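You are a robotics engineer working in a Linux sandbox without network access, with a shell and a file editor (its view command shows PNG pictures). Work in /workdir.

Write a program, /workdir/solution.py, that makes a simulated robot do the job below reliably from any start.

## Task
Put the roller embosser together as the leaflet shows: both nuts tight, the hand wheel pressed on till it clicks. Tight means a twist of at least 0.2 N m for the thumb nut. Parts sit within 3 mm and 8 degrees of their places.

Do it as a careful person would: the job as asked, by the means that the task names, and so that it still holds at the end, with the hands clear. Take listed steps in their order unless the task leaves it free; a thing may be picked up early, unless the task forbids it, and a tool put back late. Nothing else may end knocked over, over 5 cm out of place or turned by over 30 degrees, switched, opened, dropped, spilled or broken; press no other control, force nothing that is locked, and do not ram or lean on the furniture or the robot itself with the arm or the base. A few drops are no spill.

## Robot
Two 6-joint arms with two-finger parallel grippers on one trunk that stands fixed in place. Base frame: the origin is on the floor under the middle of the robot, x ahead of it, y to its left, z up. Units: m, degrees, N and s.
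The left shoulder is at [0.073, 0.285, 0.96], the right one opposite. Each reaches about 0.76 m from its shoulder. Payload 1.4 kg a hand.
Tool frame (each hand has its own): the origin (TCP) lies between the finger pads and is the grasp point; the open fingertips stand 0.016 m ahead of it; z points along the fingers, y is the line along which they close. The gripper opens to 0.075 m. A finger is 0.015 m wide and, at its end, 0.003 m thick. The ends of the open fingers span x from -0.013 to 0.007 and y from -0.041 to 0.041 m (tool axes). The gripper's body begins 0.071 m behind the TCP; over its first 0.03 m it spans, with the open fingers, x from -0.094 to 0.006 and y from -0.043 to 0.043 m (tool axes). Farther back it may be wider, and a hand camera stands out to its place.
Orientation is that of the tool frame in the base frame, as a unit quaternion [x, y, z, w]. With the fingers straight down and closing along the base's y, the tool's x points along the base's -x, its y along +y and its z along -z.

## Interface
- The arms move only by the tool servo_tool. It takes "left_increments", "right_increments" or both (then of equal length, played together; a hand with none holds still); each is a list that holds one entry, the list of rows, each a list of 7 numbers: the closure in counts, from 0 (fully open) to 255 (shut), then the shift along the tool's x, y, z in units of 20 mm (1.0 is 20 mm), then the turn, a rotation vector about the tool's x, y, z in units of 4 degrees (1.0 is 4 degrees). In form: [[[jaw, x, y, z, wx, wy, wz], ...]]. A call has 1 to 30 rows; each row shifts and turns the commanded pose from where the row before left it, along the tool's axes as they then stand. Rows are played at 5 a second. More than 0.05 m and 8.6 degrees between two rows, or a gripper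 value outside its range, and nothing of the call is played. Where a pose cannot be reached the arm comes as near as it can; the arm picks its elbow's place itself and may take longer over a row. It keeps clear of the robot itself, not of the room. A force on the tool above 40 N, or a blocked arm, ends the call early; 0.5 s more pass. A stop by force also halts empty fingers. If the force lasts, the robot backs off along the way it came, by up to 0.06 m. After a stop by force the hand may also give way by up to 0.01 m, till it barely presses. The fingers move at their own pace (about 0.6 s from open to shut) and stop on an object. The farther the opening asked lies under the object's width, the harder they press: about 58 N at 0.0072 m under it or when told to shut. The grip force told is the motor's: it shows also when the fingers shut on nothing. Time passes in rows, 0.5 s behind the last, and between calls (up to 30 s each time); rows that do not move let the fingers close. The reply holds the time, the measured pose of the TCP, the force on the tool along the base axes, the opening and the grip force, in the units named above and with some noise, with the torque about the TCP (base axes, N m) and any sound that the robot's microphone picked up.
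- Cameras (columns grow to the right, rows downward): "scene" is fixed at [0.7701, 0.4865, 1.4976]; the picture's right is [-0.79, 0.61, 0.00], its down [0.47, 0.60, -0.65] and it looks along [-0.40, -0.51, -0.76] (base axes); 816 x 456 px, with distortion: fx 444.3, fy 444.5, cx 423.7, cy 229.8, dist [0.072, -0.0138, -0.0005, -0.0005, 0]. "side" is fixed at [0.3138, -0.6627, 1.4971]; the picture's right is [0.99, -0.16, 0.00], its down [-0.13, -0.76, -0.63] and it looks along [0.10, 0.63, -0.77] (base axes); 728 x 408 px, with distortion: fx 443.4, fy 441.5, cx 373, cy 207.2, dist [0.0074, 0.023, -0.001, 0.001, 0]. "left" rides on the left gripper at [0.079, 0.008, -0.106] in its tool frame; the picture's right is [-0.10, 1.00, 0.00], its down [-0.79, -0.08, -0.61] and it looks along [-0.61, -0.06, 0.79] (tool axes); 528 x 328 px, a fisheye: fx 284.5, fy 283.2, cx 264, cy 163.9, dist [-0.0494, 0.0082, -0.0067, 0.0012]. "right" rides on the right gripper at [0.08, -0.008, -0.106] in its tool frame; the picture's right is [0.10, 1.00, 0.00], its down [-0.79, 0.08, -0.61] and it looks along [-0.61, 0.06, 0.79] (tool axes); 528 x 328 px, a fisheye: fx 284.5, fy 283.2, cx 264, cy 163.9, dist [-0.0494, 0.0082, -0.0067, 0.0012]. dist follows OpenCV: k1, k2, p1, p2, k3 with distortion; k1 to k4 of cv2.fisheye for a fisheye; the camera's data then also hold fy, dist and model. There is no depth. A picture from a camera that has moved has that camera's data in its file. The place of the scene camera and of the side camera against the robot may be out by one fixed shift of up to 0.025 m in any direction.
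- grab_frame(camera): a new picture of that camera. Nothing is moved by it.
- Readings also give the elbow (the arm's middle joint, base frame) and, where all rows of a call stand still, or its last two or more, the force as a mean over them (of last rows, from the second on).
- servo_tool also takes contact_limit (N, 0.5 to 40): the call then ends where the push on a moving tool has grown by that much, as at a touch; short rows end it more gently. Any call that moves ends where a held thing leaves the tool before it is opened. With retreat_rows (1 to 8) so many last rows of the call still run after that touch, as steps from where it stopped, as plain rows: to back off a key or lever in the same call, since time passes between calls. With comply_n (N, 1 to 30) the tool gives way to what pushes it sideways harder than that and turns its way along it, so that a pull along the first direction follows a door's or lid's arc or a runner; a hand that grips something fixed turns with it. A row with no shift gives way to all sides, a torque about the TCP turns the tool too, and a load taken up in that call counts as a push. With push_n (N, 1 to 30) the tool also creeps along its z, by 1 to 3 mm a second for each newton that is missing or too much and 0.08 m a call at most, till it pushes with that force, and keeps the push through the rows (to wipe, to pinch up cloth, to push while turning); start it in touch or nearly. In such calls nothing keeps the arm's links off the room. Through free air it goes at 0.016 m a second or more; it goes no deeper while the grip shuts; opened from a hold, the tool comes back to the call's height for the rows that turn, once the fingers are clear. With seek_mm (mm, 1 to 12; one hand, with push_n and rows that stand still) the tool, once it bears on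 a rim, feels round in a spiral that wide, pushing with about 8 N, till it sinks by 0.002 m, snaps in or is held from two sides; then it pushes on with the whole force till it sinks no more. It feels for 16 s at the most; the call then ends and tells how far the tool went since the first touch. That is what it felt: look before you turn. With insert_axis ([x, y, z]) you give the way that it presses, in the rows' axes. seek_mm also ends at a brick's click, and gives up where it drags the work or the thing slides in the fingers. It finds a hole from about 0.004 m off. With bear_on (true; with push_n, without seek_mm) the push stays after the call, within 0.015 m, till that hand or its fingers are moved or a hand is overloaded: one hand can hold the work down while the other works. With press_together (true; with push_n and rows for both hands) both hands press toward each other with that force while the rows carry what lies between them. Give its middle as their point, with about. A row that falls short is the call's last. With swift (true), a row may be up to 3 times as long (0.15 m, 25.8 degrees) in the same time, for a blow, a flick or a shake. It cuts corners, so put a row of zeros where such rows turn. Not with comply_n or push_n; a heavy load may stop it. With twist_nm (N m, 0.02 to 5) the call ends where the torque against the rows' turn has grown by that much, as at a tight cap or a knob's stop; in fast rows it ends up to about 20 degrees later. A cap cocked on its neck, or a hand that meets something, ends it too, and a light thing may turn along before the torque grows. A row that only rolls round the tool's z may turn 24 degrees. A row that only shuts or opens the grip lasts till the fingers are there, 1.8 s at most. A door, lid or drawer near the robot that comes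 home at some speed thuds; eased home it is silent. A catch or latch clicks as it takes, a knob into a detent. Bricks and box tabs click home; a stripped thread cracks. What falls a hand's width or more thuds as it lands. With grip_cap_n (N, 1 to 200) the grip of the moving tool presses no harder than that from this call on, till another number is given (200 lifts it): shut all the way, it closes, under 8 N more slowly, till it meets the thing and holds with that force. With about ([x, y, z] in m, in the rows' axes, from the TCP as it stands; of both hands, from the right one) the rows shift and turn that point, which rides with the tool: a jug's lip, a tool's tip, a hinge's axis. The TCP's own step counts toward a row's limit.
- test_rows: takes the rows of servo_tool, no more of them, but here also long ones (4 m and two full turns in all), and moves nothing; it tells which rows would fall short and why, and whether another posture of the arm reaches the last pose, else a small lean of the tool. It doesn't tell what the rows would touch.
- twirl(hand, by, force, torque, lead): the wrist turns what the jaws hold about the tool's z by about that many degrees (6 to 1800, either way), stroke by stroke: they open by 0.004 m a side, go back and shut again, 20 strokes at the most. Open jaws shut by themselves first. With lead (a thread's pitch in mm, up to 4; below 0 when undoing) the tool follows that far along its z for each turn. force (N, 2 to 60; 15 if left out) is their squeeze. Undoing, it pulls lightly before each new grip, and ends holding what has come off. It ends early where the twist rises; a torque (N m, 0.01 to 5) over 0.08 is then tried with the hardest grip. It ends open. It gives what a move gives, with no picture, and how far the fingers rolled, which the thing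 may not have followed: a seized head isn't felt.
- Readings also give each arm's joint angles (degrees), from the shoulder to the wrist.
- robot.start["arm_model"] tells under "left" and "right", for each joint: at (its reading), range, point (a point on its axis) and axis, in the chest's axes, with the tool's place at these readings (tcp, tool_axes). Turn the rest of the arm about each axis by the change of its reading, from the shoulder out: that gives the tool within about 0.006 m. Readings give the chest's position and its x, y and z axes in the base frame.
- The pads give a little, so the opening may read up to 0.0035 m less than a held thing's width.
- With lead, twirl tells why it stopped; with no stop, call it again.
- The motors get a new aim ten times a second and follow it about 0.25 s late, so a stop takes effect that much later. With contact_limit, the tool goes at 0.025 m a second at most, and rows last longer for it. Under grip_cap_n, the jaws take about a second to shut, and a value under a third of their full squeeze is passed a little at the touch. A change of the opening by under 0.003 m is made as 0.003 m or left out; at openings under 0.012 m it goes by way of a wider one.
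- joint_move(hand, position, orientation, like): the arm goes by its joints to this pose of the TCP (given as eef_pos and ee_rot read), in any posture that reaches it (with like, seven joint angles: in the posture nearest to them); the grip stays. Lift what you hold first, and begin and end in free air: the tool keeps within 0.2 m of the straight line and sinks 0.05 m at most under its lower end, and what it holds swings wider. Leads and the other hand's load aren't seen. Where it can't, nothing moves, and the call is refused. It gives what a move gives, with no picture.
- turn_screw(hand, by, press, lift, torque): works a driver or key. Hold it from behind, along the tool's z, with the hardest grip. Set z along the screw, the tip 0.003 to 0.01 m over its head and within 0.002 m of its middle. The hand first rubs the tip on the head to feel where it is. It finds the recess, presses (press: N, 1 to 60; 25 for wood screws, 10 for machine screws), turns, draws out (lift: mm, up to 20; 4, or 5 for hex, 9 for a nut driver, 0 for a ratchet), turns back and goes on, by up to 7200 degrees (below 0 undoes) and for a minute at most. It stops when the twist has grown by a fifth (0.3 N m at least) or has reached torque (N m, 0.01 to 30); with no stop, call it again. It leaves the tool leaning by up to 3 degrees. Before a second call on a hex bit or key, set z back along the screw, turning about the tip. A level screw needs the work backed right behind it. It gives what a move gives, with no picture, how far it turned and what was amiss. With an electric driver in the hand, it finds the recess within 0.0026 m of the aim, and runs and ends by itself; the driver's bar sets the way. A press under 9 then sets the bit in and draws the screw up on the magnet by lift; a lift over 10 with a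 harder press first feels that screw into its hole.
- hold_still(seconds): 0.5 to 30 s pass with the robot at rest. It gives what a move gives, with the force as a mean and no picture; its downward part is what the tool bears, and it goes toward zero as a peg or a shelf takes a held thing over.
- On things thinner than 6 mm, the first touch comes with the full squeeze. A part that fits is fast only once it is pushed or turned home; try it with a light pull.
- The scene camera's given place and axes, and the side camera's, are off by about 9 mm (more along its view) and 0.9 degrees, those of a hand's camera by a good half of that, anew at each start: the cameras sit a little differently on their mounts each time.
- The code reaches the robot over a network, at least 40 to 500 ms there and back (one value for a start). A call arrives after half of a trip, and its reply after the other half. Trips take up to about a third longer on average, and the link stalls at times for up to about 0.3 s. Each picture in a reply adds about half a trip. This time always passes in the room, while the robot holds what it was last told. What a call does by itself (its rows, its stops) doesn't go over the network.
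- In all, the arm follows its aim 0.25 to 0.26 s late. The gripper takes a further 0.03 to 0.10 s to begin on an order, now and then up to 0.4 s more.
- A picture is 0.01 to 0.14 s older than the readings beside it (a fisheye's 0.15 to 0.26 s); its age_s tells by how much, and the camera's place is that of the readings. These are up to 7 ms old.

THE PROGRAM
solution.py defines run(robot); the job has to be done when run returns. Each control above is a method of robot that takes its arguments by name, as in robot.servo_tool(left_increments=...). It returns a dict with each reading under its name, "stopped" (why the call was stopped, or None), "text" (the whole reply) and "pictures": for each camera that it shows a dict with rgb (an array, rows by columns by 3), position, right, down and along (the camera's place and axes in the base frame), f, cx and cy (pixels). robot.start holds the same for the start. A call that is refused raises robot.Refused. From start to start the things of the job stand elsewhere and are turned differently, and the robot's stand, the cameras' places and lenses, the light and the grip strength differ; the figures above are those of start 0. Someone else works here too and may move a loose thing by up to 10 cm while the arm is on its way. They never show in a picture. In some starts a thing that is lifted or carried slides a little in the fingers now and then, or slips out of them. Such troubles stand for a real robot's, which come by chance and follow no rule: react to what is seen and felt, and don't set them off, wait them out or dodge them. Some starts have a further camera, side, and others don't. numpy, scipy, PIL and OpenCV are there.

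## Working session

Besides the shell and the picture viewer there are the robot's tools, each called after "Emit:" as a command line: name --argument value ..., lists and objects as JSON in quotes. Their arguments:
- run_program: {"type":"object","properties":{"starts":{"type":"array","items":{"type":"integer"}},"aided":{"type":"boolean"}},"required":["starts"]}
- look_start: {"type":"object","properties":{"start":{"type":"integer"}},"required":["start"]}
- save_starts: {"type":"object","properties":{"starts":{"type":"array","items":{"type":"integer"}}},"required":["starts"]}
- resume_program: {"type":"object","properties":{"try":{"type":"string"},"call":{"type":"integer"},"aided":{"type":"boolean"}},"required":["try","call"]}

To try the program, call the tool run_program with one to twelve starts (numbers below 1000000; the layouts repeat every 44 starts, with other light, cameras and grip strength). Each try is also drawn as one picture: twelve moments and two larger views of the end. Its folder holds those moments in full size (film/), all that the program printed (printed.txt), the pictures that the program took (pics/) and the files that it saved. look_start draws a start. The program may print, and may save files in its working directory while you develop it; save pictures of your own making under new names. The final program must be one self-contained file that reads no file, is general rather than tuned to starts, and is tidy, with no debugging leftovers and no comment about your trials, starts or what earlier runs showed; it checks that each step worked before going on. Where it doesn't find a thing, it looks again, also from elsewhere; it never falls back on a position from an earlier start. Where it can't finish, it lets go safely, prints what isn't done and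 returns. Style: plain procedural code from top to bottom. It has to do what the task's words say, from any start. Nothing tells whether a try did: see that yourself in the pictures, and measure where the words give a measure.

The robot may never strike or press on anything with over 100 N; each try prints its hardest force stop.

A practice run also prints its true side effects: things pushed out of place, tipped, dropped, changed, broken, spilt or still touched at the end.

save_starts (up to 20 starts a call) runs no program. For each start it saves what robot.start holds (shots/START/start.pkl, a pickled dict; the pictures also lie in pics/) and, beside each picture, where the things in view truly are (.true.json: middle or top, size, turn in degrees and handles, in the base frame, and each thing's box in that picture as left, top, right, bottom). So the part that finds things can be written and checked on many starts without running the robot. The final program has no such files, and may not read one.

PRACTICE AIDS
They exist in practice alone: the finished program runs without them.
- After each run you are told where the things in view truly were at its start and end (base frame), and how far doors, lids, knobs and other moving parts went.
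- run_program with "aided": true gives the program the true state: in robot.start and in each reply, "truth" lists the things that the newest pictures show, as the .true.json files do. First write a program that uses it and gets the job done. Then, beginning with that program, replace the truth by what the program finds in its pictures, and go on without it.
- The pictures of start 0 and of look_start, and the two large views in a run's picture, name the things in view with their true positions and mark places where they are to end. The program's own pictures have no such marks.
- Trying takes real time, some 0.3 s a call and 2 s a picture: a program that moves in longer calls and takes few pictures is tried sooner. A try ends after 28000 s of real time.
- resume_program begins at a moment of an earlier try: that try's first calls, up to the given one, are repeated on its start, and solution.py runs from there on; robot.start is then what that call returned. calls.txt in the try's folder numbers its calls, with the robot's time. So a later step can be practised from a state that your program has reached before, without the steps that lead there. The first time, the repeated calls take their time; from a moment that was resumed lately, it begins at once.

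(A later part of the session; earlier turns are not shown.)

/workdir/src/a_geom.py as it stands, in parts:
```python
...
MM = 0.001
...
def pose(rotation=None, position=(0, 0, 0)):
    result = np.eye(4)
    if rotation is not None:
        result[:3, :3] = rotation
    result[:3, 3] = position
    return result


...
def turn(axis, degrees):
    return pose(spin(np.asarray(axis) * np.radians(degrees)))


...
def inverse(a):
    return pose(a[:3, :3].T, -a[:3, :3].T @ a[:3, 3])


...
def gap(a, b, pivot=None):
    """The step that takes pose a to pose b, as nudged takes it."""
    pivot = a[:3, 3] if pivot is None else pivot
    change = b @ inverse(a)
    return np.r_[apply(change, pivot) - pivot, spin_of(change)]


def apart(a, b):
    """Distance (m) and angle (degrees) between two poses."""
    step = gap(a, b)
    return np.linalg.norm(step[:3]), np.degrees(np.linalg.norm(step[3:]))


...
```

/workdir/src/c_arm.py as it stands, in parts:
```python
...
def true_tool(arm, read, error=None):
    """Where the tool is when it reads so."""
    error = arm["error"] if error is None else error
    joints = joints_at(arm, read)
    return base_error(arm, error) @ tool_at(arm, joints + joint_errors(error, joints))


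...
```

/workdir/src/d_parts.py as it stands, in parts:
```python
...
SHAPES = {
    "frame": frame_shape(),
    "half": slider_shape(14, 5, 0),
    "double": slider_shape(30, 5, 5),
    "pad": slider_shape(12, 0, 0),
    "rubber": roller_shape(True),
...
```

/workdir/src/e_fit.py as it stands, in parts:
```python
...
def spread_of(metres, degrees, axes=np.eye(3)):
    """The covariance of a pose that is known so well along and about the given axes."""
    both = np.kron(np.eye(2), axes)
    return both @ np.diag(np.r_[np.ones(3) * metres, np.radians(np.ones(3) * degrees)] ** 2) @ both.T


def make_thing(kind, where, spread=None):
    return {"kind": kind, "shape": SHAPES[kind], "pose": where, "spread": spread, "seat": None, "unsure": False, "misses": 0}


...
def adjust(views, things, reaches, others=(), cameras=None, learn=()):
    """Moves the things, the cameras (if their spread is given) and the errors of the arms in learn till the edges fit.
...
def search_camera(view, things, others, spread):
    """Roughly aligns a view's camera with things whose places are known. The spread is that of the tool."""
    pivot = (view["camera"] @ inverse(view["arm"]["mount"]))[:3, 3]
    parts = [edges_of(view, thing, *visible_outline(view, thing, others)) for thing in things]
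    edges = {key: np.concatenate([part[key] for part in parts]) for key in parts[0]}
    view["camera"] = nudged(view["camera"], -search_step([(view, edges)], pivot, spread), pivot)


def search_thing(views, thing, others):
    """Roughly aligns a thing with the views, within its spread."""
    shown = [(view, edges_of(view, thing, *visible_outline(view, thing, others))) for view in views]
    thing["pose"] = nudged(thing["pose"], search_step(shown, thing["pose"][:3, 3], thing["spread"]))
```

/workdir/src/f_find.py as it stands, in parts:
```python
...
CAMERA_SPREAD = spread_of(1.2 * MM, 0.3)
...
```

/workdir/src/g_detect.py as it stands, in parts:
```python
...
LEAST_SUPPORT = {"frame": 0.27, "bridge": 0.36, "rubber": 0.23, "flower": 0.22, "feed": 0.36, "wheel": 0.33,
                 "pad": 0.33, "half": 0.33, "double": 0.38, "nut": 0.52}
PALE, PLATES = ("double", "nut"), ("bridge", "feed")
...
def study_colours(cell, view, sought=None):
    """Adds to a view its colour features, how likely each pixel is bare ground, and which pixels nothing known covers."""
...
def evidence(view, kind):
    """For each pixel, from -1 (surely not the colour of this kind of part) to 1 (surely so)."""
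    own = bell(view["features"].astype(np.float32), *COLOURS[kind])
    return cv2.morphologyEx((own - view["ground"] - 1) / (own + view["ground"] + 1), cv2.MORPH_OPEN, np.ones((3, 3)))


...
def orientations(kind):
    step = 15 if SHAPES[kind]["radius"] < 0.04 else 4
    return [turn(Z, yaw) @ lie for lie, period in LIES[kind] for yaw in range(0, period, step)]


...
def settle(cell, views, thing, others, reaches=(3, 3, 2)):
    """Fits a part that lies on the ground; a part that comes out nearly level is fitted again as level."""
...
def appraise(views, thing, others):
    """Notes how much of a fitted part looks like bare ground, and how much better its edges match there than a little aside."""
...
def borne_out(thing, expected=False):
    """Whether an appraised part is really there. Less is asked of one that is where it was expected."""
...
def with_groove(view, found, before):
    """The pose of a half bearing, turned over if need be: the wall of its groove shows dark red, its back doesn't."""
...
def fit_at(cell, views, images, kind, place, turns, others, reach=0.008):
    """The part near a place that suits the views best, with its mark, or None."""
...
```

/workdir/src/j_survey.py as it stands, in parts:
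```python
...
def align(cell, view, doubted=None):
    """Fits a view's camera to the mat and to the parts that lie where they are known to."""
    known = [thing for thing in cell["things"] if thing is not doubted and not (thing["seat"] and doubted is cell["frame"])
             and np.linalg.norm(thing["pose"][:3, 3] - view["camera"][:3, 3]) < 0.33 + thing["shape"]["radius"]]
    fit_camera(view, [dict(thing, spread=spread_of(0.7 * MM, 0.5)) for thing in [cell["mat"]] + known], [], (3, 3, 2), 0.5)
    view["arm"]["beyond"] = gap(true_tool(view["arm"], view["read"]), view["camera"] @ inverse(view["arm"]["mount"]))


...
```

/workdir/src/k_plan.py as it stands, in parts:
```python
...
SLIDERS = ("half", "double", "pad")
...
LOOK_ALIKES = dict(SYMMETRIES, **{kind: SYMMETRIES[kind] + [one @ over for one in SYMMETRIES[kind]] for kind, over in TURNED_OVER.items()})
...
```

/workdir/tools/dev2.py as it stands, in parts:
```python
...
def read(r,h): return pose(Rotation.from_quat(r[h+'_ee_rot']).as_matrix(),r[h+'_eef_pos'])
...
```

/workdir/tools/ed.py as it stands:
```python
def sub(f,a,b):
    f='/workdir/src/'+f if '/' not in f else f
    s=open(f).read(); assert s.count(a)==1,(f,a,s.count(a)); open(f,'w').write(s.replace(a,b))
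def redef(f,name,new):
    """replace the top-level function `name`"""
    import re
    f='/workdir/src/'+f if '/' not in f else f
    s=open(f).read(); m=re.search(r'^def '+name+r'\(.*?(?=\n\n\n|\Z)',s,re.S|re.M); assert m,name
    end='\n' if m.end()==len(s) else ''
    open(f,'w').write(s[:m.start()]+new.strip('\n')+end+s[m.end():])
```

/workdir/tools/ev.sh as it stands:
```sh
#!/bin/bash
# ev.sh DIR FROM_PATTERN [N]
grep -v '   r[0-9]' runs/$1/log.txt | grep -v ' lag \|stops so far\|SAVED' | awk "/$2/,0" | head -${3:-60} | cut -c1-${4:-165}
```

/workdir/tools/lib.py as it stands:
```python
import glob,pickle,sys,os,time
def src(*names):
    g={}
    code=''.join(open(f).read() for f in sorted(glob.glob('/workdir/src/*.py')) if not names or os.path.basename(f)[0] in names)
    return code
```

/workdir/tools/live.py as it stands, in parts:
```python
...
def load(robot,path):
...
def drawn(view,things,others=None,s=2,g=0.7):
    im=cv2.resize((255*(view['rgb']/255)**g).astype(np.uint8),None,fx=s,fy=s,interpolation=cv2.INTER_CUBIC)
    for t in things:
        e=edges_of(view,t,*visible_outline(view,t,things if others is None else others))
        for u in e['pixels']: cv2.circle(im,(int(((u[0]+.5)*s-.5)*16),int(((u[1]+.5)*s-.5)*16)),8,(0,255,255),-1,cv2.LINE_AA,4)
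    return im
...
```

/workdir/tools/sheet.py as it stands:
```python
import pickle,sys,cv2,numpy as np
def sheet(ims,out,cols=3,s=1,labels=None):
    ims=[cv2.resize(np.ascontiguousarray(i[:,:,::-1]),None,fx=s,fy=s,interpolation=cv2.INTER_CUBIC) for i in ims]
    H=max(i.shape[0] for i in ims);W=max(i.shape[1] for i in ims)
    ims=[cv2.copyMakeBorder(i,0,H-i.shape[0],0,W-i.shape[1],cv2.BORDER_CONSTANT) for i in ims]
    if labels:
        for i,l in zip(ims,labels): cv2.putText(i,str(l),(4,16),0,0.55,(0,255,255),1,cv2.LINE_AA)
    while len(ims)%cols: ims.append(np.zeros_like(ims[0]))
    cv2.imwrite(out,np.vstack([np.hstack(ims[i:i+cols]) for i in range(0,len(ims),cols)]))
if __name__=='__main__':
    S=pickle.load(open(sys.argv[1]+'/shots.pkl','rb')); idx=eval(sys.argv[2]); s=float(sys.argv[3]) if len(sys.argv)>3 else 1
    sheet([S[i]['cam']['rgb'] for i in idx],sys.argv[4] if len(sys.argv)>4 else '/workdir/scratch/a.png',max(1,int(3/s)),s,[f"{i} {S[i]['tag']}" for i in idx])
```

View /workdir/scratch/v.png

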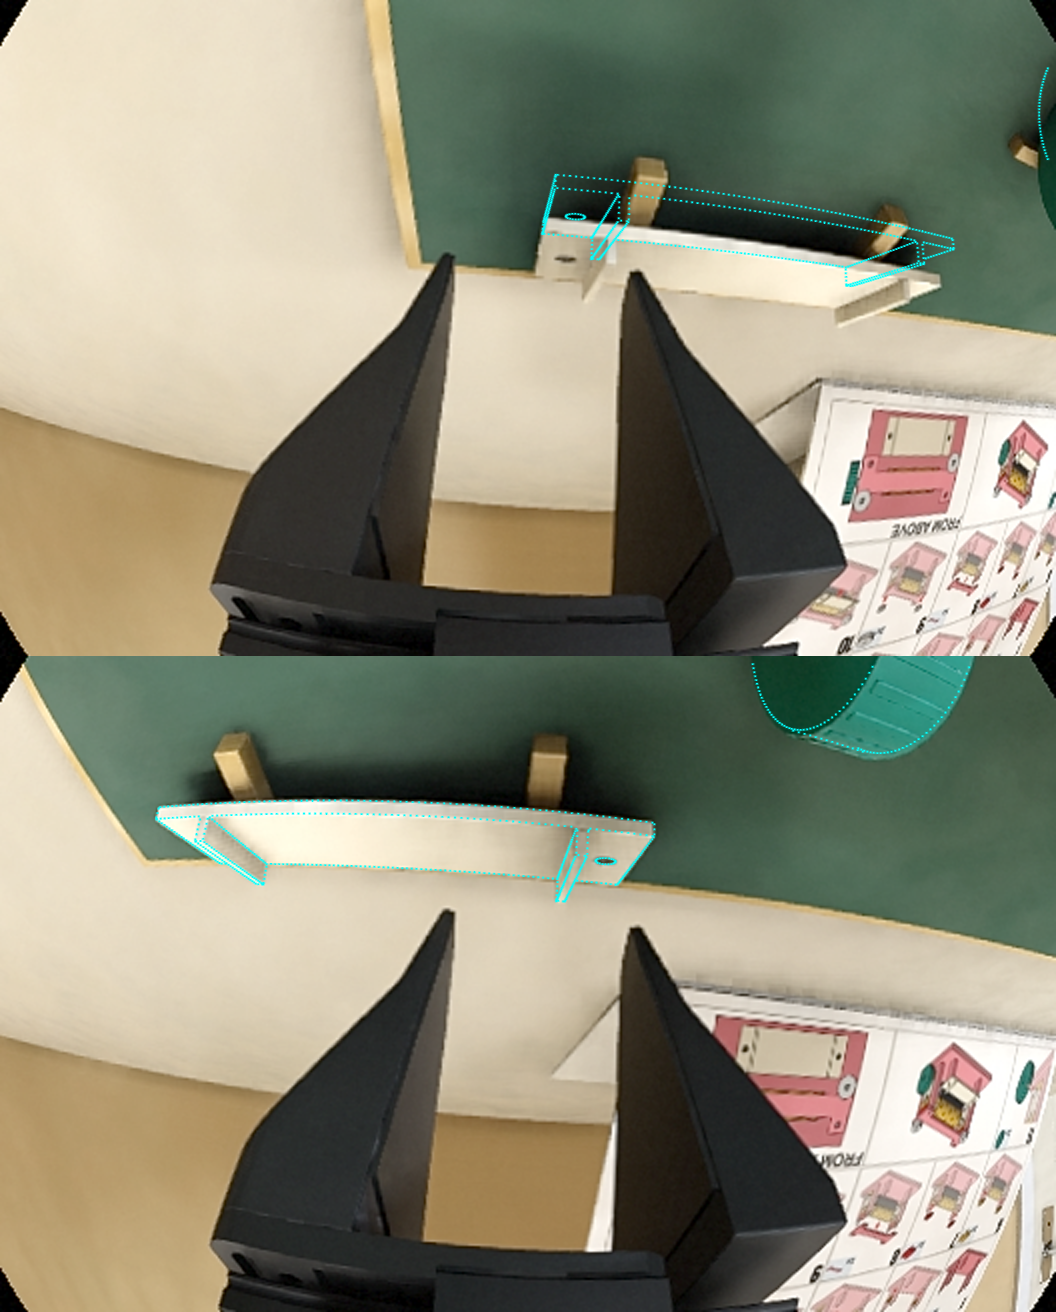

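```bash
cd /workdir && export OMP_NUM_THREADS=1 OPENBLAS_NUM_THREADS=1 && grep -l "\.view" scratch/*.py | head; ls runs/04[45]*/*hover*.view | wc -l; cat > scratch/f2.py <<'E'
# hover views: does a wider camera search change the result?
import sys,glob,os; sys.path[:0]=['/workdir/tools']
import live
from live import *
live.log=lambda *a:None;L=live.__dict__
L['shot']=L['keep']=lambda *a,**k:None
fc=L['fit_camera']
def cellof(f):
    d=pickle.load(open(f,'rb'))
    things=[dict(t,shape=SHAPES[t['kind']]) for t in d['things']]
    arm=dict(d['arm'],held=None)
    cell={'things':things,'mat':make_thing('mat',d['mat']),'arms':[arm],'mirages':[]}
    cell.update({k:make_thing(k,d['mat']) for k in('ground','rests','rim')})
    cell['frame']=[t for t in things if t['kind']=='frame'][0]
    v=dict(d['view'],arm=arm);return cell,v,d
fs=sorted(glob.glob('runs/04[45]*/*hover*.view'))[int(sys.argv[1])::2]
n=0
for f in fs:
    kind=f.split('hover_')[1][:-5]
    res=[]
    for enough in (.5,.75):
        cell,v,d=cellof(f)
        v['arm']['beyond']=np.zeros(6);v['camera']=true_tool(v['arm'],v['read'])@v['arm']['mount']
        c=[t for t in cell['things'] if t['kind']==kind and not t['seat']]
        if not c: break
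        tool=v['camera']@inverse(v['arm']['mount'])
        t=min(c,key=lambda t:np.linalg.norm(t['pose'][:3,3]-tool[:3,3]))
        L['fit_camera']=lambda view,things,others,reaches,e:fc(view,things,others,reaches,enough)
        align(cell,v,t);res.append((v['match'],v['arm']['beyond']*U,cell,v,t))
        if v['match']>.75: break
    n+=1
    if len(res)==2 and np.abs(res[0][1]-res[1][1]).max()>.5:
        s=[]
        for (m,b,cell,v,t),enough in zip(res,(.5,.75)):
            L['align']=lambda *a:None
            g=make_thing(kind,t['pose'],spread_of(MM,1));adjust([v],[g],(3,2,2),[o for o in cell['things'] if o is not t]);s.append(g['support'])
        print(f[5:],'%.2f'%res[0][0],res[0][1][:3],'-> %.2f'%res[1][0],res[1][1][:3],'part %.2f %.2f'%tuple(s),flush=True)
print(n,'views')
E
(time python scratch/f2.py 0 > scratch/f2_0.txt 2>&1) 2>&1 | grep real & (python scratch/f2.py 1 > scratch/f2_1.txt 2>&1); wait; cat scratch/f2_?.txt | cut -c1-170
```

```text
scratch/a1.py
scratch/a3.py
scratch/a4.py
scratch/a5.py
scratch/b1.py
scratch/b3.py
scratch/b4.py
scratch/b5.py
scratch/b6.py
scratch/b7.py
398
real	0m0.573s
Traceback (most recent call last):
  File "/workdir/scratch/f2.py", line 29, in <module>
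    align(cell,v,t);res.append((v['match'],v['arm']['beyond']*U,cell,v,t))
    ~~~~~^^^^^^^^^^
  File "SRC", line 1374, in align
  File "/workdir/scratch/f2.py", line 28, in <lambda>
    L['fit_camera']=lambda view,things,others,reaches,e:fc(view,things,others,reaches,enough)
                                                        ~~^^^^^^^^^^^^^^^^^^^^^^^^^^^^^^^^^^^
  File "HOOKS", line 6, in <lambda>
    np.set_printoptions(suppress=True,precision=2,linewidth=200)
                                           ^^^^^^^^^^^^^^^
  File "HOOKS", line 24, in _
    if n!='servo_tool' and any(w in l.lower() for w in('sound','heard','click','thud','crack')): log('HEARD',l[:200])
    
  File "SRC", line 1359, in fit_camera
  File "SRC", line 669, in search_camera
  File "SRC", line 652, in search_step
  File "SRC", line 251, in line_field
KeyError: 'lines'
Traceback (most recent call last):
  File "/workdir/scratch/f2.py", line 29, in <module>
    align(cell,v,t);res.append((v['match'],v['arm']['beyond']*U,cell,v,t))
    ~~~~~^^^^^^^^^^
  File "SRC", line 1374, in align
  File "/workdir/scratch/f2.py", line 28, in <lambda>
    L['fit_camera']=lambda view,things,others,reaches,e:fc(view,things,others,reaches,enough)
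                                                        ~~^^^^^^^^^^^^^^^^^^^^^^^^^^^^^^^^^^^
  File "HOOKS", line 6, in <lambda>
    np.set_printoptions(suppress=True,precision=2,linewidth=200)
                                           ^^^^^^^^^^^^^^^
  File "HOOKS", line 24, in _
    if n!='servo_tool' and any(w in l.lower() for w in('sound','heard','click','thud','crack')): log('HEARD',l[:200])
    
  File "SRC", line 1359, in fit_camera
  File "SRC", line 669, in search_camera
  File "SRC", line 652, in search_step
  File "SRC", line 251, in line_field
KeyError: 'lines'
```

```bash
cd /workdir && export OMP_NUM_THREADS=1 OPENBLAS_NUM_THREADS=1 && cat src/b_track.py | sed -n 1,60p; cat src/h_robot.py
```

```text
# ---------------------------------------------------------------- pictures

def project(lens, points, with_slope=False):
    """Pixels of points given in the frame of a fisheye camera, and optionally d(pixel) / d(point)."""
    x, y, z = points[:, 0], points[:, 1], points[:, 2]
    radius = np.maximum(np.hypot(x, y), 1e-9)
    angle = np.minimum(np.arctan2(radius, z), 1.35)
    k = lens["dist"]
    a2 = angle ** 2
    scale = angle * (1 + a2 * (k[0] + a2 * (k[1] + a2 * (k[2] + a2 * k[3])))) / radius
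    focal = np.array([lens["f"], lens["fy"]])
    pixels = points[:, :2] * scale[:, None] * focal + [lens["cx"], lens["cy"]]
    if not with_slope:
        return pixels
    growth = (1 + a2 * (3 * k[0] + a2 * (5 * k[1] + a2 * (7 * k[2] + a2 * 9 * k[3])))) / (radius ** 2 + z ** 2)
    outward = points[:, :2] / radius[:, None]
    slope = np.zeros((len(points), 2, 3))
    slope[:, :, :2] = scale[:, None, None] * np.eye(2) + (growth * z - scale)[:, None, None] * outward[:, :, None] * outward[:, None, :]
    slope[:, :, 2] = -(growth * radius)[:, None] * outward
    return pixels, slope * focal[:, None]


def sight_lines(lens, pixels):
    """Unit directions, in the camera's frame, of the given pixels."""
    flat = (np.reshape(pixels, (-1, 2)) - [lens["cx"], lens["cy"]]) / [lens["f"], lens["fy"]]
    bent = np.maximum(np.linalg.norm(flat, axis=1), 1e-9)
    angles = np.linspace(0, 1.35, 300)
    table = angles * np.polyval(np.r_[lens["dist"][3::-1], 1], angles ** 2)
    angle = np.interp(bent, table, angles)
    return np.c_[flat * (np.sin(angle) / bent)[:, None], np.cos(angle)]


def sample(image, pixels):
    """The image's values at an array of (column, row) places."""
    flat = np.reshape(pixels, (-1, 2)).astype(np.float32)
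    padded = np.resize(flat, ((len(flat) // 1024 + 1) * 1024, 2)).reshape(-1, 1024, 2)
    values = cv2.remap(image, padded, None, cv2.INTER_LINEAR, borderMode=cv2.BORDER_REPLICATE)
    return values.reshape((-1,) + image.shape[2:])[:len(flat)].reshape(pixels.shape[:-1] + image.shape[2:])


def in_picture(view, pixels, border=3):
    rows, columns = view["rgb"].shape[:2]
    return (pixels > border).all(-1) & (pixels < [columns - 1 - border, rows - 1 - border]).all(-1)


def edge_images(rgb):
    """A picture's colour gradients, and the gain that brings their grain to the size 1."""
    light = rgb.astype(np.float32) / 255
    smooth = cv2.GaussianBlur(light ** 1.35, (0, 0), 0.7)
    gradients = np.dstack([cv2.Scharr(smooth, -1, 1, 0), cv2.Scharr(smooth, -1, 0, 1)])
    gain = (cv2.GaussianBlur(light.max(2), (0, 0), 1.5) + 0.05) ** -0.85
    grain = max(np.median((np.linalg.norm(gradients, axis=2) * gain)[light.max(2) >= min(0.15, light.max())]), 0.2)
    return {"gradients": (gradients * 2000).astype(np.int16), "gain": gain / grain / 2000, "lines": None}


def given_pose(picture):
    axes = np.array([picture["right"], picture["down"], picture["along"]]).T
    return pose(Rotation.from_matrix(axes).as_matrix(), picture["position"])


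# ---------------------------------------------------------------- moving the arms

class Trouble(Exception):
    """A step can't be done; the message says why."""


class Slip(Exception):
    """The held part has left the fingers."""


def take_in(cell, reply):
    """Notes the readings of a reply. Returns whether the call ran to its end."""
    cell["reply"] = reply
    cell["clicked"] |= any(sound in reply["text"] for sound in ("snap", "click"))
    for arm in cell["arms"]:
        hand = arm["hand"]
        arm["read"] = pose(Rotation.from_quat(reply[hand + "_ee_rot"]).as_matrix(), reply[hand + "_eef_pos"])
        arm["opening"] = reply[hand + "_grip_width"]
        if arm["held"]:
            arm["held"]["pose"] = tool_now(arm) @ arm["in hand"]
    return not reply.get("stopped")


def tool_now(arm):
    """Where the tool truly is: by the arm's error, and by what the newest picture showed beyond that."""
    return nudged(true_tool(arm, arm["read"]), arm["beyond"])


def reading_for(arm, tool):
    return tool_at(arm, within_limits(arm, nudged(tool, -arm["beyond"])[None], np.radians(4))[0])


def rows_through(arm, readings):
    steps = [inverse(a) @ b for a, b in zip([arm["aim"]] + readings, readings)]
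    jaw = float(np.clip(255 * (1 - arm["asked"] / 0.075), 0, 255))
    return [[jaw] + (step[:3, 3] / 0.02).tolist() + (np.degrees(spin_of(step)) / 4).tolist() for step in steps]


def grips(arm, width):
    """Whether the shut fingers have something of this width between them."""
    return max(width - 4.2 * MM, 0.7 * MM) < arm["opening"] < width + 2 * MM


def play(cell, paths, **options):
    """Commands arms through lists of poses, given as they are to read. Returns whether it ran to the end."""
    limits = (0.7, 25) if options.get("swift") else (0.24, 8.4)
    paths = [(arm, [step for a, b in zip([arm["aim"]] + readings, readings) for step in line(a, b, *limits)]) for arm, readings in paths]
    count = max(len(readings) for _, readings in paths)
    paths = [(arm, list(readings) + [readings[-1]] * (count - len(readings))) for arm, readings in paths]
    for first in range(0, count, 30):
        rows = {arm["hand"] + "_increments": [rows_through(arm, readings[first:first + 30])] for arm, readings in paths}
        finished = take_in(cell, cell["robot"].servo_tool(**rows, **options))
        for arm, readings in paths:
            arm["aim"] = readings[first:first + 30][-1] if finished else arm["read"]
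            if arm["held"] and ("left the tool" in str(cell["reply"]["stopped"]) or not grips(arm, arm["width"])):
                arm["held"] = None
                raise Slip()
        if not finished:
            return False
    return True


def line(start, end, speed=0.1, degrees=6):
    """Poses a row apart on the straight way, at about that speed (m/s) and with at most so many degrees a row."""
    distance, angle = apart(start, end)
    count = int(max(distance / (0.2 * speed), angle / degrees)) + 1
    return [nudged(start, gap(start, end) * (k + 1) / count) for k in range(count)]


def set_opening(cell, arm, opening):
    """Opens or shuts the fingers, and waits till they are there or press on something."""
    arm["asked"] = opening
    for _ in range(3):
        play(cell, [(arm, [arm["aim"]])])
        if abs(arm["opening"] - opening) < 3.5 * MM or arm["opening"] > opening and cell["reply"][arm["hand"] + "_finger_force"] > 20:
            return


def take_view(cell, arm):
    reply = cell["robot"].grab_frame(camera=arm["hand"])
    return make_view(arm, reply["pictures"][arm["hand"]], arm["opening"])


def make_cell(robot):
    """The robot with its arms, the parts of the kit as far as they are known, and the fixed surroundings."""
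    arms = [{"hand": hand, "held": None, "beyond": np.zeros(6), "shunned": []} for hand in ("left", "right")]
    cell = {"robot": robot, "arms": arms, "mat": None, "things": [], "mirages": [], "grasps": {}, "clicked": False}
    take_in(cell, robot.start)
    for arm in arms:
        swing_axis = robot.start["arm_model"][arm["hand"]]["point"][0]
        arm["shoulder"] = np.array([swing_axis[0], swing_axis[1], 0]) + robot.start["chest position"][2] * Z
        arm["error"], arm["error weights"] = usual_error(arm), first_error_weights(arm)
        arm["given mount"] = arm["mount"] = inverse(arm["read"]) @ given_pose(robot.start["pictures"][arm["hand"]])
        arm["aim"], arm["asked"] = arm["read"], arm["opening"]
    cell["blank view"] = {"rgb": robot.start["pictures"]["left"]["rgb"], "lens": robot.start["pictures"]["left"]}
    return cell


def through_joints(arm, waypoints):
    """Poses a row apart while the joints go through these sets of readings, slowly at both ends."""
    waypoints = np.vstack([joints_at(arm, arm["aim"]), waypoints])
    places = np.linspace(0, len(waypoints) - 1, 4 * len(waypoints) + 5)
    fine = np.transpose([np.interp(places, np.arange(len(waypoints)), joint) for joint in waypoints.T])
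    tools = tool_at(arm, fine)
    rows = np.cumsum([0] + [max(distance / 0.044, angle / 7.6, 1e-6) for distance, angle in map(apart, tools[:-1], tools[1:])])
    paces = np.ones(int(rows[-1] + 2.2))
    paces[0] = paces[-1] = 0.4
    marks = np.cumsum(paces) / paces.sum() * rows[-1]
    return list(tool_at(arm, np.transpose([np.interp(marks, rows, joint) for joint in fine.T])))


def needed_lift(cell, arm, tool):
    """By how much the tool has to be raised for it, and what it holds, to pass safely over everything near it."""
    points = gripper_shape(arm["asked"])["points"][::3]
    if arm["held"]:
        points = np.vstack([points, apply(arm["in hand"], arm["held"]["shape"]["points"][::8])])
    points = apply(tool, points)
    on_mat = apply(inverse(cell["mat"]["pose"]), points)
    floor = np.full(len(points), 0.035 if cell["things"] else 0.125)
    before_leaflet = (on_mat[:, 1] > -0.40) & (on_mat[:, 1] < 0.34)
    floor = np.maximum(floor, before_leaflet * np.minimum(2 * (on_mat[:, 0] - 0.158), 0.28))
    floor = np.maximum(floor, (points[:, 0] < 0.172) * (0.88 - cell["mat"]["pose"][2, 3]))
    for thing in cell["things"]:
        if thing is not arm["held"]:
            corners = thing["shape"]["corners"]
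            local = apply(inverse(thing["pose"]), points * (1, 1, 0) + thing["pose"][2, 3] * Z)
            near = np.linalg.norm(local - np.clip(local, corners.min(0), corners.max(0)), axis=1) < 0.035
            floor = np.maximum(floor, near * (apply(thing["pose"], corners)[:, 2].max() - cell["mat"]["pose"][2, 3] + 0.014))
    return max((floor - on_mat[:, 2]).max(), 0.0)


def way_to(cell, arm, tool):
    """Poses a row apart: up as far as needed, over whatever lies between, and down to the tool pose."""
    start, end = joints_at(arm, tool_now(arm)), joints_at(arm, tool)
    tools = tool_at(arm, np.linspace(start, end, int(np.degrees(np.abs(end - start).max()) / 3.5) + 3))
    lifts = np.array([needed_lift(cell, arm, one) for one in tools])
    steps = np.abs(np.subtract.outer(np.arange(len(lifts)), np.arange(len(lifts))))
    lifts = (lifts - 0.012 * np.maximum(steps - 1, 0)).max(1)
    raised = [shift(z=lift) @ tools[0] for lift in np.arange(0.015, lifts[0], 0.015)]
    raised += [shift(z=lift) @ one for lift, one in zip(lifts, tools)]
    raised += [shift(z=lift) @ tool for lift in np.arange(0, lifts[-1] + 1e-6, 0.015)[::-1]]
    return through_joints(arm, within_limits(arm, np.array(raised)))


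def within_limits(arm, tools, slack=0.0):
    """The joint readings for these poses; a pose beyond the range of wrist or elbow is tipped about the fingertips."""
    highest = JOINT_HIGH[3] - max(joint_errors(arm["error"], np.radians([0, 30, 70, 80, 0, 0]))[3], 0) + np.radians(1) + slack
    lowest, joints = JOINT_LOW[2] - np.radians(2) - slack, read_joints(arm, tools)
    for _ in range(6):
        tips = np.maximum(joints[:, 3] - highest, 0) + np.maximum(lowest - joints[:, 2], 0) / 2
        if tips.any():
            tools = np.array([nudged(one, np.r_[0, 0, 0, 0.6 * tip * np.sin(swing), -0.6 * tip * np.cos(swing), 0], apply(one, 0.016 * Z))
                              for one, tip, swing in zip(tools, np.minimum(tips, 0.3), joints[:, 0])])
            joints = read_joints(arm, tools)
    return np.clip(joints, JOINT_LOW - np.radians(3) - slack, JOINT_HIGH + np.radians(3) + slack)


def cut_short(arm):
    """Whether the arm is farther from its aim than it trails in free air; the robot drops what it can't reach."""
    distance, angle = apart(arm["aim"], arm["read"])
    return distance > 0.014 or angle > 2.2


def travel(cell, arm, tool, rest=1):
    """Takes the tool to a pose over whatever lies between. Returns whether it got there."""
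    for _ in range(3):
        if cut_short(arm):
            arm["aim"] = arm["read"]
        readings = way_to(cell, arm, tool)
        arm["beyond"] = np.zeros(6)
        if play(cell, [(arm, readings + readings[-1:] * rest)]) and not cut_short(arm):
            return True
    arm["shunned"].append(tool)
    return False


def park_joints(arm, swing=20):
    return np.radians([swing * np.sign(arm["shoulder"][1]), 0, 95, 76, 0, 0])


def park(cell, arm):
    tool = true_tool(arm, tool_at(arm, park_joints(arm)))
    if apart(tool_now(arm), tool)[0] > 0.02:
        travel(cell, arm, tool, 0)


def other_arm(cell, arm):
    return cell["arms"][arm is cell["arms"][0]]


def viewpoint(cell, arm, spot, distance, aside=0, tilt=-10):
    """A tool pose from which the hand's camera sees the spot above the fingers, and what that pose costs."""
    ray = arm["mount"][:3, :3] @ unit(np.array([0, -0.3, 1]))
    headings, tilts = [grid.ravel() for grid in np.meshgrid(np.arange(-90, 91, 15), np.arange(-10, 51, 5))]
    rotations = Rotation.from_euler("ZY", np.c_[headings + heading(spot - arm["shoulder"]), -tilts], degrees=True).as_matrix() @ DOWN
    tools = np.array([pose(rotation, spot - rotation @ (arm["mount"][:3, 3] + distance * ray)) for rotation in rotations])
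    costs = np.abs(tilts - tilt) + 0.4 * np.abs(headings - aside) + 30 * np.maximum(2 - joint_room(arm, tools), 0)
    costs += 3000 * np.maximum(0.16 - np.hypot(*(tools[:, :2, 3] - arm["shoulder"][:2]).T), 0)
    eyes = tools[:, :3, :3] @ arm["mount"][:3, 3] + tools[:, :3, 3]
    costs += 60 * blocked(STAND["shape"]["pieces"], eyes, spot - 0.05 * X)
    best = np.argsort(costs)[:12]
    lifts = np.array([needed_lift(cell, arm, tools[k]) for k in best])
    choice = np.argmin(costs[best] + 500 * lifts)
    return shift(z=lifts[choice]) @ tools[best[choice]], costs[best[choice]]
```

```bash
cd /workdir && export OMP_NUM_THREADS=1 OPENBLAS_NUM_THREADS=1 && sed -i "s/v=dict(d\['view'\],arm=arm);return/v=dict(d['view'],arm=arm,**edge_images(d['view']['rgb']));return/" scratch/f2.py && sed -n 60,102p src/b_track.py
(time python scratch/f2.py 0 > scratch/f2_0.txt 2>&1) 2>&1 | grep real & (python scratch/f2.py 1 > scratch/f2_1.txt 2>&1); wait; cat scratch/f2_?.txt | cut -c1-170
```

```text
    return pose(Rotation.from_matrix(axes).as_matrix(), picture["position"])


def line_field(view, blur):
    """For each pixel, the doubled direction of the edge there, as long as the edge is clear (0 to 1)."""
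    if view["lines"] is None:
        scaled = view["gradients"] * view["gain"][:, :, None]
        dx, dy = scaled[:, :, :3], scaled[:, :, 3:]
        xx, yy, xy = (dx * dx).sum(2), (dy * dy).sum(2), (dx * dy).sum(2)
        view["lines"] = np.dstack([xx - yy, 2 * xy]) / (xx + yy + 12)[:, :, None]
    return cv2.GaussianBlur(view["lines"], (0, 0), blur)


def drawn_edges(view, in_camera, points, tangents, step):
    """Edge points as a view shows them: places in the camera's frame, pixels, normals and lengths in pixels."""
    points, tangents = apply(in_camera, points), tangents @ in_camera[:3, :3].T
    pixels, slope = project(view["lens"], points, True)
    along = np.einsum("nij,nj->ni", slope, tangents)
    length = np.linalg.norm(along, axis=1)
    keep = in_picture(view, pixels) & (length * np.linalg.norm(points, axis=1) > 0.15 * view["lens"]["f"]) & (points[:, 2] > 0.01)
    normals = unit(along[keep][:, ::-1] * [1, -1])
    return {"points": points[keep], "pixels": pixels[keep], "normals": normals, "length": np.minimum(length[keep] * step, 4.0),
            "drift": slope[keep], "slope": np.einsum("ni,nij->nj", normals, slope[keep])}


def match_edges(view, edges, reach):
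    """For each edge point, how far along its normal the picture's edge lies (pixels), and how sure that is."""
    offsets = np.arange(-reach - 1, reach + 1.01, 0.5)
    normals = edges["normals"][:, None, :]
    places = edges["pixels"][:, None, :] + offsets[:, None] * normals
    aside = 0.6 * normals[..., ::-1] * [1, -1]
    gradients = sample(view["gradients"], places + aside) / np.float32(2) + sample(view["gradients"], places - aside) / np.float32(2)
    dx, dy = gradients[..., :3], gradients[..., 3:]
    nx, ny = normals[..., :1].astype(np.float32), normals[..., 1:].astype(np.float32)
    across, along = np.linalg.norm(dx * nx + dy * ny, axis=2), np.linalg.norm(dx * ny - dy * nx, axis=2)
    left, middle, right = across[:, :-2], across[:, 1:-1], across[:, 2:]
    strength = middle * sample(view["gain"], places[:, 1:-1])
    peak = (middle >= left) & (middle > right) & (middle > 1.8 * along[:, 1:-1]) & (strength > 1.3)
    sure = peak * strength ** 2 / (strength ** 2 + 16)
    best = np.argmax(sure * np.exp(-0.5 * (offsets[1:-1] / (0.6 * reach)) ** 2), axis=1)
    pick = np.arange(len(best)), best
    bend = np.minimum(left[pick] - 2 * middle[pick] + right[pick], -1e-6)
    return offsets[1:-1][best] + np.clip(0.25 * (left[pick] - right[pick]) / bend, -0.3, 0.3), sure[pick]
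real	0m45.778s
045_start924/1157_hover_feed.view 0.50 [2.21 1.02 1.93] -> 0.78 [-5.47 -2.53 -6.37] part 0.18 0.20
199 views
199 views
```

```bash
cd /workdir && export OMP_NUM_THREADS=1 OPENBLAS_NUM_THREADS=1 && cat > scratch/f3.py <<'E'
exec(open('scratch/f2.py').read().split("fs=sorted")[0])
out=[]
for n in (551,1197,1237,1277):
    f=f'runs/045_start924/{n}_hover_feed.view'
    for width in (1,2.5,4):
        cell,v,d=cellof(f);v['arm']['beyond']=np.zeros(6);v['camera']=true_tool(v['arm'],v['read'])@v['arm']['mount']
        known=[t for t in cell['things'] if t['kind']!='feed' and np.linalg.norm(t['pose'][:3,3]-v['camera'][:3,3])<.33+t['shape']['radius']]
        c=[dict(t,spread=spread_of(.7*MM,.5)) for t in [cell['mat']]+known]
        search_camera(v,c,c,spread_of(2*MM*width,.5*width));adjust([v],c,(3,3,2),c,CAMERA_SPREAD*width**1.5)
        print(n,width,[(t['kind'],round(t['seen']),round(float(t['support']),2)) for t in c if t['seen']>5],gap(true_tool(v['arm'],v['read']),v['camera']@inverse(v['arm']['mount']))*U)
        if n==551 and width<3: out.append(drawn(v,c,None,2))
cv2.imwrite('scratch/v.png',np.vstack(out)[:,:,::-1])
E
python scratch/f3.py
```

```text
551 1 [('mat', 296, 0.68), ('wheel', 52, 0.16)] [ 1.01  0.52  2.05  0.45 -0.25 -0.12]
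551 2.5 [('mat', 300, 0.64), ('wheel', 54, 0.73)] [-6.79 -0.71 -4.96 -0.23  0.82  0.45]
551 4 [('mat', 300, 0.68), ('wheel', 54, 0.73)] [-7.59 -1.32 -5.77  0.03  1.03  0.25]
1197 1 [('mat', 262, 0.66)] [ 0.83  0.66  1.08  0.33 -0.16 -0.06]
1197 2.5 [('mat', 280, 0.73)] [-3.36 -1.99 -5.6  -0.36  1.04  0.22]
1197 4 [('mat', 280, 0.72)] [-4.22 -2.47 -7.04 -0.15  1.31  0.11]
1237 1 [('mat', 256, 0.68)] [ 1.07  0.72  1.35  0.4  -0.22 -0.12]
1237 2.5 [('mat', 274, 0.73)] [-3.45 -1.77 -5.67 -0.37  1.02  0.2 ]
1237 4 [('mat', 276, 0.73)] [-4.38 -2.3  -7.18 -0.17  1.29  0.08]
1277 1 [('mat', 266, 0.64)] [ 1.75  0.6   1.98  0.53 -0.34 -0.25]
1277 2.5 [('mat', 281, 0.68)] [-4.26 -1.45 -5.96 -0.47  1.11  0.31]
1277 4 [('mat', 284, 0.62)] [-5.47  1.74 -9.12 -0.45  1.37  0.47]
```

```bash
cd /workdir && export OMP_NUM_THREADS=1 OPENBLAS_NUM_THREADS=1 && python - <<'E'
import sys; sys.path[:0]=['tools']
from ed import *
redef('l_handle.py','refit','''
def fit_near(cell, view, thing):
    """A copy of a loose part, fitted to a close view and appraised."""
    kind, guesses, others = thing["kind"], [], [other for other in cell["things"] if other is not thing]
    study_colours(cell, view, thing)
    for look_alike in [np.eye(4)] + [turn(X, 180)] * (kind == "half"):
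        spread = spread_of((3.5 * MM, 3.5 * MM, 1.5 * MM), (1.5, 1.5, 6 if kind in SLIDERS else 1.5))
        guess = make_thing(kind, thing["pose"] @ look_alike, spread)
        search_thing([view], guess, others)
        settle(cell, [view], guess, others, (4, 3, 2))
        guesses.append(guess)
    if (thing["unsure"] or max(guess["support"] for guess in guesses) < LEAST_SUPPORT[kind] + 0.12) and SHAPES[kind]["radius"] < 0.04:
        turns = [pose(cell["mat"]["pose"][:3, :3]) @ one for one in orientations(kind)]
        guesses += filter(None, [fit_at(cell, [view], [evidence(view, kind)], kind, thing["pose"][:3, 3], turns, others, 0.014)])
    best = max(guesses, key=merit)
    appraise([view], best, others)
    if kind == "half":
        best["pose"] = with_groove(view, best["pose"], thing["pose"])
    else:
        best["pose"] = min((best["pose"] @ same for same in LOOK_ALIKES[kind]), key=lambda one: apart(one, thing["pose"])[1])
    return best


def refit(cell, view, thing):
    """Fits a loose part to a close view. Returns whether it is still about there."""
    align(cell, view, thing)
    best = fit_near(cell, view, thing)
    if thing["kind"] in PLATES and not borne_out(best, True):
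        # Far out on the mat, the plate itself may be needed to tell where the camera is.
        align(cell, view)
        best = fit_near(cell, view, thing)
    there = borne_out(best, not thing["unsure"])
    thing.update(pose=best["pose"], unsure=False)
    return there
''')
E
python scratch/f1.py 2>&1 | tail -6; rm -f *_hover_*.jpg *_hover_*.view; grep -n -i "bridge\|take\|hover" runs/045_start924/log.txt | sed -n '/SEAT 10/,/SEAT 11/p' | cut -c1-200; tools/ev.sh 045_start924 'SEAT 10' 45 200
```

```text
hover True 0.77 [-0.01  0.12  0.24 -0.02 -0.13  0.17] match 0.79 beyond [-7.09 -0.69 -5.66 -0.2   1.09  0.27]
602_right True [ 619.78 -274.01  760.55] 17.817724225538942
hover True 0.74 [ 0.4   0.04 -2.03 -0.07 -0.07 -0.69] match 0.72 beyond [-7.54 -3.3  -6.67 -0.2   1.18 -0.33]
754_right True [ 620.19 -274.1   758.28] 17.874665916384085
hover True 0.77 [-0.01  0.12  0.24 -0.02 -0.13  0.17] match 0.79 beyond [-7.09 -0.69 -5.66 -0.2   1.09  0.27]
hover True 0.74 [ 0.4   0.04 -2.03 -0.07 -0.07 -0.69] match 0.72 beyond [-7.54 -3.3  -6.67 -0.2   1.18 -0.33]
293:[348] ==== SEAT 10 top bridge t=561
294:[348] PLAN bridge t=561 cpu 2.5 left cost 107 moves 2 rise 0.0 open 50 w 24 skew 27
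295:[352] hover True 0.82 [ 0.46  0.5   0.99 -0.01 -1.98 -0.11] match 0.64 beyond [-0.2  -0.59 -0.39 -0.07 -0.06  0.02]
296:[360] take False w 49.7 False
297:[360] PLAN bridge t=586 cpu 2.5 left cost 101 moves 2 rise 0.0 open 41 w 24 skew 17
298:[362] hover False 0.13 [ 1.9  -2.98  0.11 -0.26 -2.27 -3.  ] match 0.96 beyond [-0.33 -0.77 -0.37 -0.07 -0.05 -0.03]
299:[362] FORGET bridge [639.84 215.87 751.45]
300:[362] SEARCH bridge [0.64 0.22 0.75] t=590
303:[366] SEARCHED bridge 0 t=597 [(array([ 625., -291.,  753.]), 4)] true [(array([664., 213., 751.]), 6)]
304:[366] PLAN bridge t=597 cpu 0.7 left cost 61 moves 1 rise 0.0 open 53 w 24 skew 34
305:[368] hover True 0.68 [ 1.85 -1.06 -1.32  1.2  -0.58  0.8 ] match 0.81 beyond [ 0.   -0.11 -0.25 -0.09 -0.06  0.03]
306:[374] take False w 52.7 False
307:[374] PLAN bridge t=610 cpu 3.1 left cost 89 moves 1 rise 0.0 open 53 w 24 skew 34
308:[376] hover True 0.72 [15.68  5.76 -1.15 -3.54 -4.42  0.39] match 0.88 beyond [-0.   -0.12 -0.3  -0.1  -0.06  0.03]
309:[376] PLAN bridge t=615 cpu 3.3 left cost 124 moves 2 rise 0.0 open 43 w 24 skew 12
310:[378] hover True 0.74 [ 0.18  0.87 -1.1  -0.47 -0.04  0.02] match 0.64 beyond [ 0.45  0.12 -0.38  0.08 -0.05  0.09]
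311:[385] take True w 23.2 [18.1   0.    1.15  0.    0.05  0.  ]
313:[393] PLAN bridge t=643 cpu 0.1 left cost 9 moves 1 rise 0.0 open 38 w 24 skew 0
314:[396] hover True 0.87 [-2.05  0.56  2.92 -0.15  0.23 -0.15] match 0.82 beyond [-0.3  -0.74 -0.3  -0.04  0.02 -0.13]
315:[400] take True w 23.0 [-0.02  0.   -1.06  0.   -0.06  0.  ]
334:[417] hover True 0.70 [ 0.44  0.05 -0.02  0.    0.   -1.13] match 0.62 beyond [-1.45 -0.87 -2.31 -0.19  0.43 -0.01]
335:[423] take True w 23.1 [-0.52  0.   -0.54  0.   -0.14  0.  ]
393:[472] hover True 0.65 [3.31 0.34 0.49 0.   0.01 0.1 ] match 0.57 beyond [-3.06  1.03 -2.3  -0.33  0.39  0.51]
401:[484] hover True 0.69 [ 1.87 -0.32  0.85 -0.    0.   -1.45] match 0.59 beyond [-2.89 -1.03 -2.   -0.38  0.34  0.19]
402:[489] take True w 24.8 [ 1.46  0.   -0.47  0.    0.54  0.  ]
472:[551] hover False 0.19 [-6.66  0.6   1.58  0.56  1.94  0.03] match 0.60 beyond [ 1.01  0.52  2.05  0.45 -0.25 -0.12]
483:[699] hover False 0.21 [ 9.8   1.72  2.22  0.97  3.55 -0.99] match 0.72 beyond [-6.59 -1.59 -6.41 -0.51  0.88 -0.28]
500:[923] hover True 0.65 [ 1.01  0.47  0.92 -0.06 -0.1   0.97] match 0.58 beyond [-4.34 -0.95 -2.21 -0.44  0.48  0.32]
501:[930] take True w 46.7 [ 0.43  0.   -1.72  0.    0.01  0.  ]
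509:[1011] hover False 0.26 [ 0.81 -0.96  0.81  0.    0.    1.35] match 0.77 beyond [-5.47 -2.59 -6.31 -0.69  1.3  -0.07]
520:[1157] hover False 0.17 [11.21  1.97  4.06 -0.    0.    2.17] match 0.50 beyond [ 2.21  1.02  1.93  0.53 -0.31 -0.06]
526:[1197] hover False 0.28 [ 4.72  4.23  4.72  0.85 -3.45 -0.76] match 0.66 beyond [ 0.83  0.66  1.08  0.33 -0.16 -0.06]
532:[1237] hover False 0.17 [ 4.42  4.76  1.82  2.63 -2.11 -1.37] match 0.68 beyond [ 1.07  0.72  1.35  0.4  -0.22 -0.12]
538:[1277] hover False 0.28 [12.15  0.71  1.33  1.47 -4.09  2.25] match 0.64 beyond [ 1.75  0.6   1.98  0.53 -0.34 -0.25]
549:[1423] hover False 0.26 [-0.45 -0.45 -0.15  0.   -0.    0.87] match 0.79 beyond [-5.24 -2.41 -6.18 -0.67  1.25 -0.05]
555:[1497] hover False 0.31 [ 9.92 -0.03  1.4   0.45  3.08 -0.  ] match 0.77 beyond [-5.22 -2.55 -6.09 -0.68  1.25 -0.07]
[348] ==== SEAT 10 top bridge t=561
[348] PLAN bridge t=561 cpu 2.5 left cost 107 moves 2 rise 0.0 open 50 w 24 skew 27
[352] hover True 0.82 [ 0.46  0.5   0.99 -0.01 -1.98 -0.11] match 0.64 beyond [-0.2  -0.59 -0.39 -0.07 -0.06  0.02]
[360] take False w 49.7 False
[360] PLAN bridge t=586 cpu 2.5 left cost 101 moves 2 rise 0.0 open 41 w 24 skew 17
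[362] hover False 0.13 [ 1.9  -2.98  0.11 -0.26 -2.27 -3.  ] match 0.96 beyond [-0.33 -0.77 -0.37 -0.07 -0.05 -0.03]
[362] FORGET bridge [639.84 215.87 751.45]
[362] SEARCH bridge [0.64 0.22 0.75] t=590
[366] FORGET feed [ 598.03 -275.31  760.8 ]
[366] SEARCHED bridge 0 t=597 [(array([ 625., -291.,  753.]), 4)] true [(array([664., 213., 751.]), 6)]
[366] PLAN bridge t=597 cpu 0.7 left cost 61 moves 1 rise 0.0 open 53 w 24 skew 34
[368] hover True 0.68 [ 1.85 -1.06 -1.32  1.2  -0.58  0.8 ] match 0.81 beyond [ 0.   -0.11 -0.25 -0.09 -0.06  0.03]
[374] take False w 52.7 False
[374] PLAN bridge t=610 cpu 3.1 left cost 89 moves 1 rise 0.0 open 53 w 24 skew 34
[376] hover True 0.72 [15.68  5.76 -1.15 -3.54 -4.42  0.39] match 0.88 beyond [-0.   -0.12 -0.3  -0.1  -0.06  0.03]
[376] PLAN bridge t=615 cpu 3.3 left cost 124 moves 2 rise 0.0 open 43 w 24 skew 12
[378] hover True 0.74 [ 0.18  0.87 -1.1  -0.47 -0.04  0.02] match 0.64 beyond [ 0.45  0.12 -0.38  0.08 -0.05  0.09]
[385] take True w 23.2 [18.1   0.    1.15  0.    0.05  0.  ]
[385] SET DOWN
[393] PLAN bridge t=643 cpu 0.1 left cost 9 moves 1 rise 0.0 open 38 w 24 skew 0
[396] hover True 0.87 [-2.05  0.56  2.92 -0.15  0.23 -0.15] match 0.82 beyond [-0.3  -0.74 -0.3  -0.04  0.02 -0.13]
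[400] take True w 23.0 [-0.02  0.   -1.06  0.   -0.06  0.  ]
[402] look F0.76 [-1.08 -2.18 -0.39] P0.74,0.75/517 slip [-2.6  -0.16  3.23 -0.12 -0.09  0.04] at [-0.35 -2.19 24.42 -0.15 -0.59  0.72] true [(array([ 0.5, -2.3, 24. ]), 0)]
[409]   enter 16.4 -> 10.7
[410]   slide_down 0.0 -> 0.2
[410]   home True [-1.29 -0.52  0.18]
[412] put_in True
[414] look F0.51 [ 0.5   0.09 -0.09]
[414] CHECK true [(array([-0.5,  0.4,  0. ]), 0)]
[414]   fit True 0.75 c0.97 [-0.34  0.25  1.14 -0.67  0.02 -0.44]
[414]   fit True 0.32 c0.90 [ 0.02  0.21  3.41  0.04  2.26 -0.13]
[414] ==== SEAT 11 thumb nut t=675
[414] PLAN nut t=675 cpu 0.5 right cost 14 moves 1 rise 0.0 open 40 w 26 skew 0
[417] hover True 0.70 [ 0.44  0.05 -0.02  0.    0.   -1.13] match 0.62 beyond [-1.45 -0.87 -2.31 -0.19  0.43 -0.01]
[423] take True w 23.1 [-0.52  0.   -0.54  0.   -0.14  0.  ]
[425] look F0.61 [-0.15  1.1   0.23] P0.82,0.82/213 slip [-1.48  0.04  0.79 -0.1   0.17 -0.  ] at [-0.5   1.98 19.42  0.61  0.28 -0.5 ] true [(array([-0.5,  1.3, 18. ]), 1)]
[430]   enter 10.4 -> 7.5
[430]   slide_down 6.4 -> 7.5
[430]   home True [-0.11 -0.57  7.54]
[432] put_in True
[434] look F0.59 [ 0.85 -0.16  0.11]
[434] CHECK true [(array([0., 0., 6.]), 0)]
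[434]   fit True 0.62 c0.65 [-0.3   0.25  7.21 -0.11 -0.28  0.  ]
[434]   fit False 0.14 c0.65 [ 0.29  0.04 13.19  0.05  0.08 -0.  ]
[436] look F0.65 [-0.48  0.95  0.01]
```

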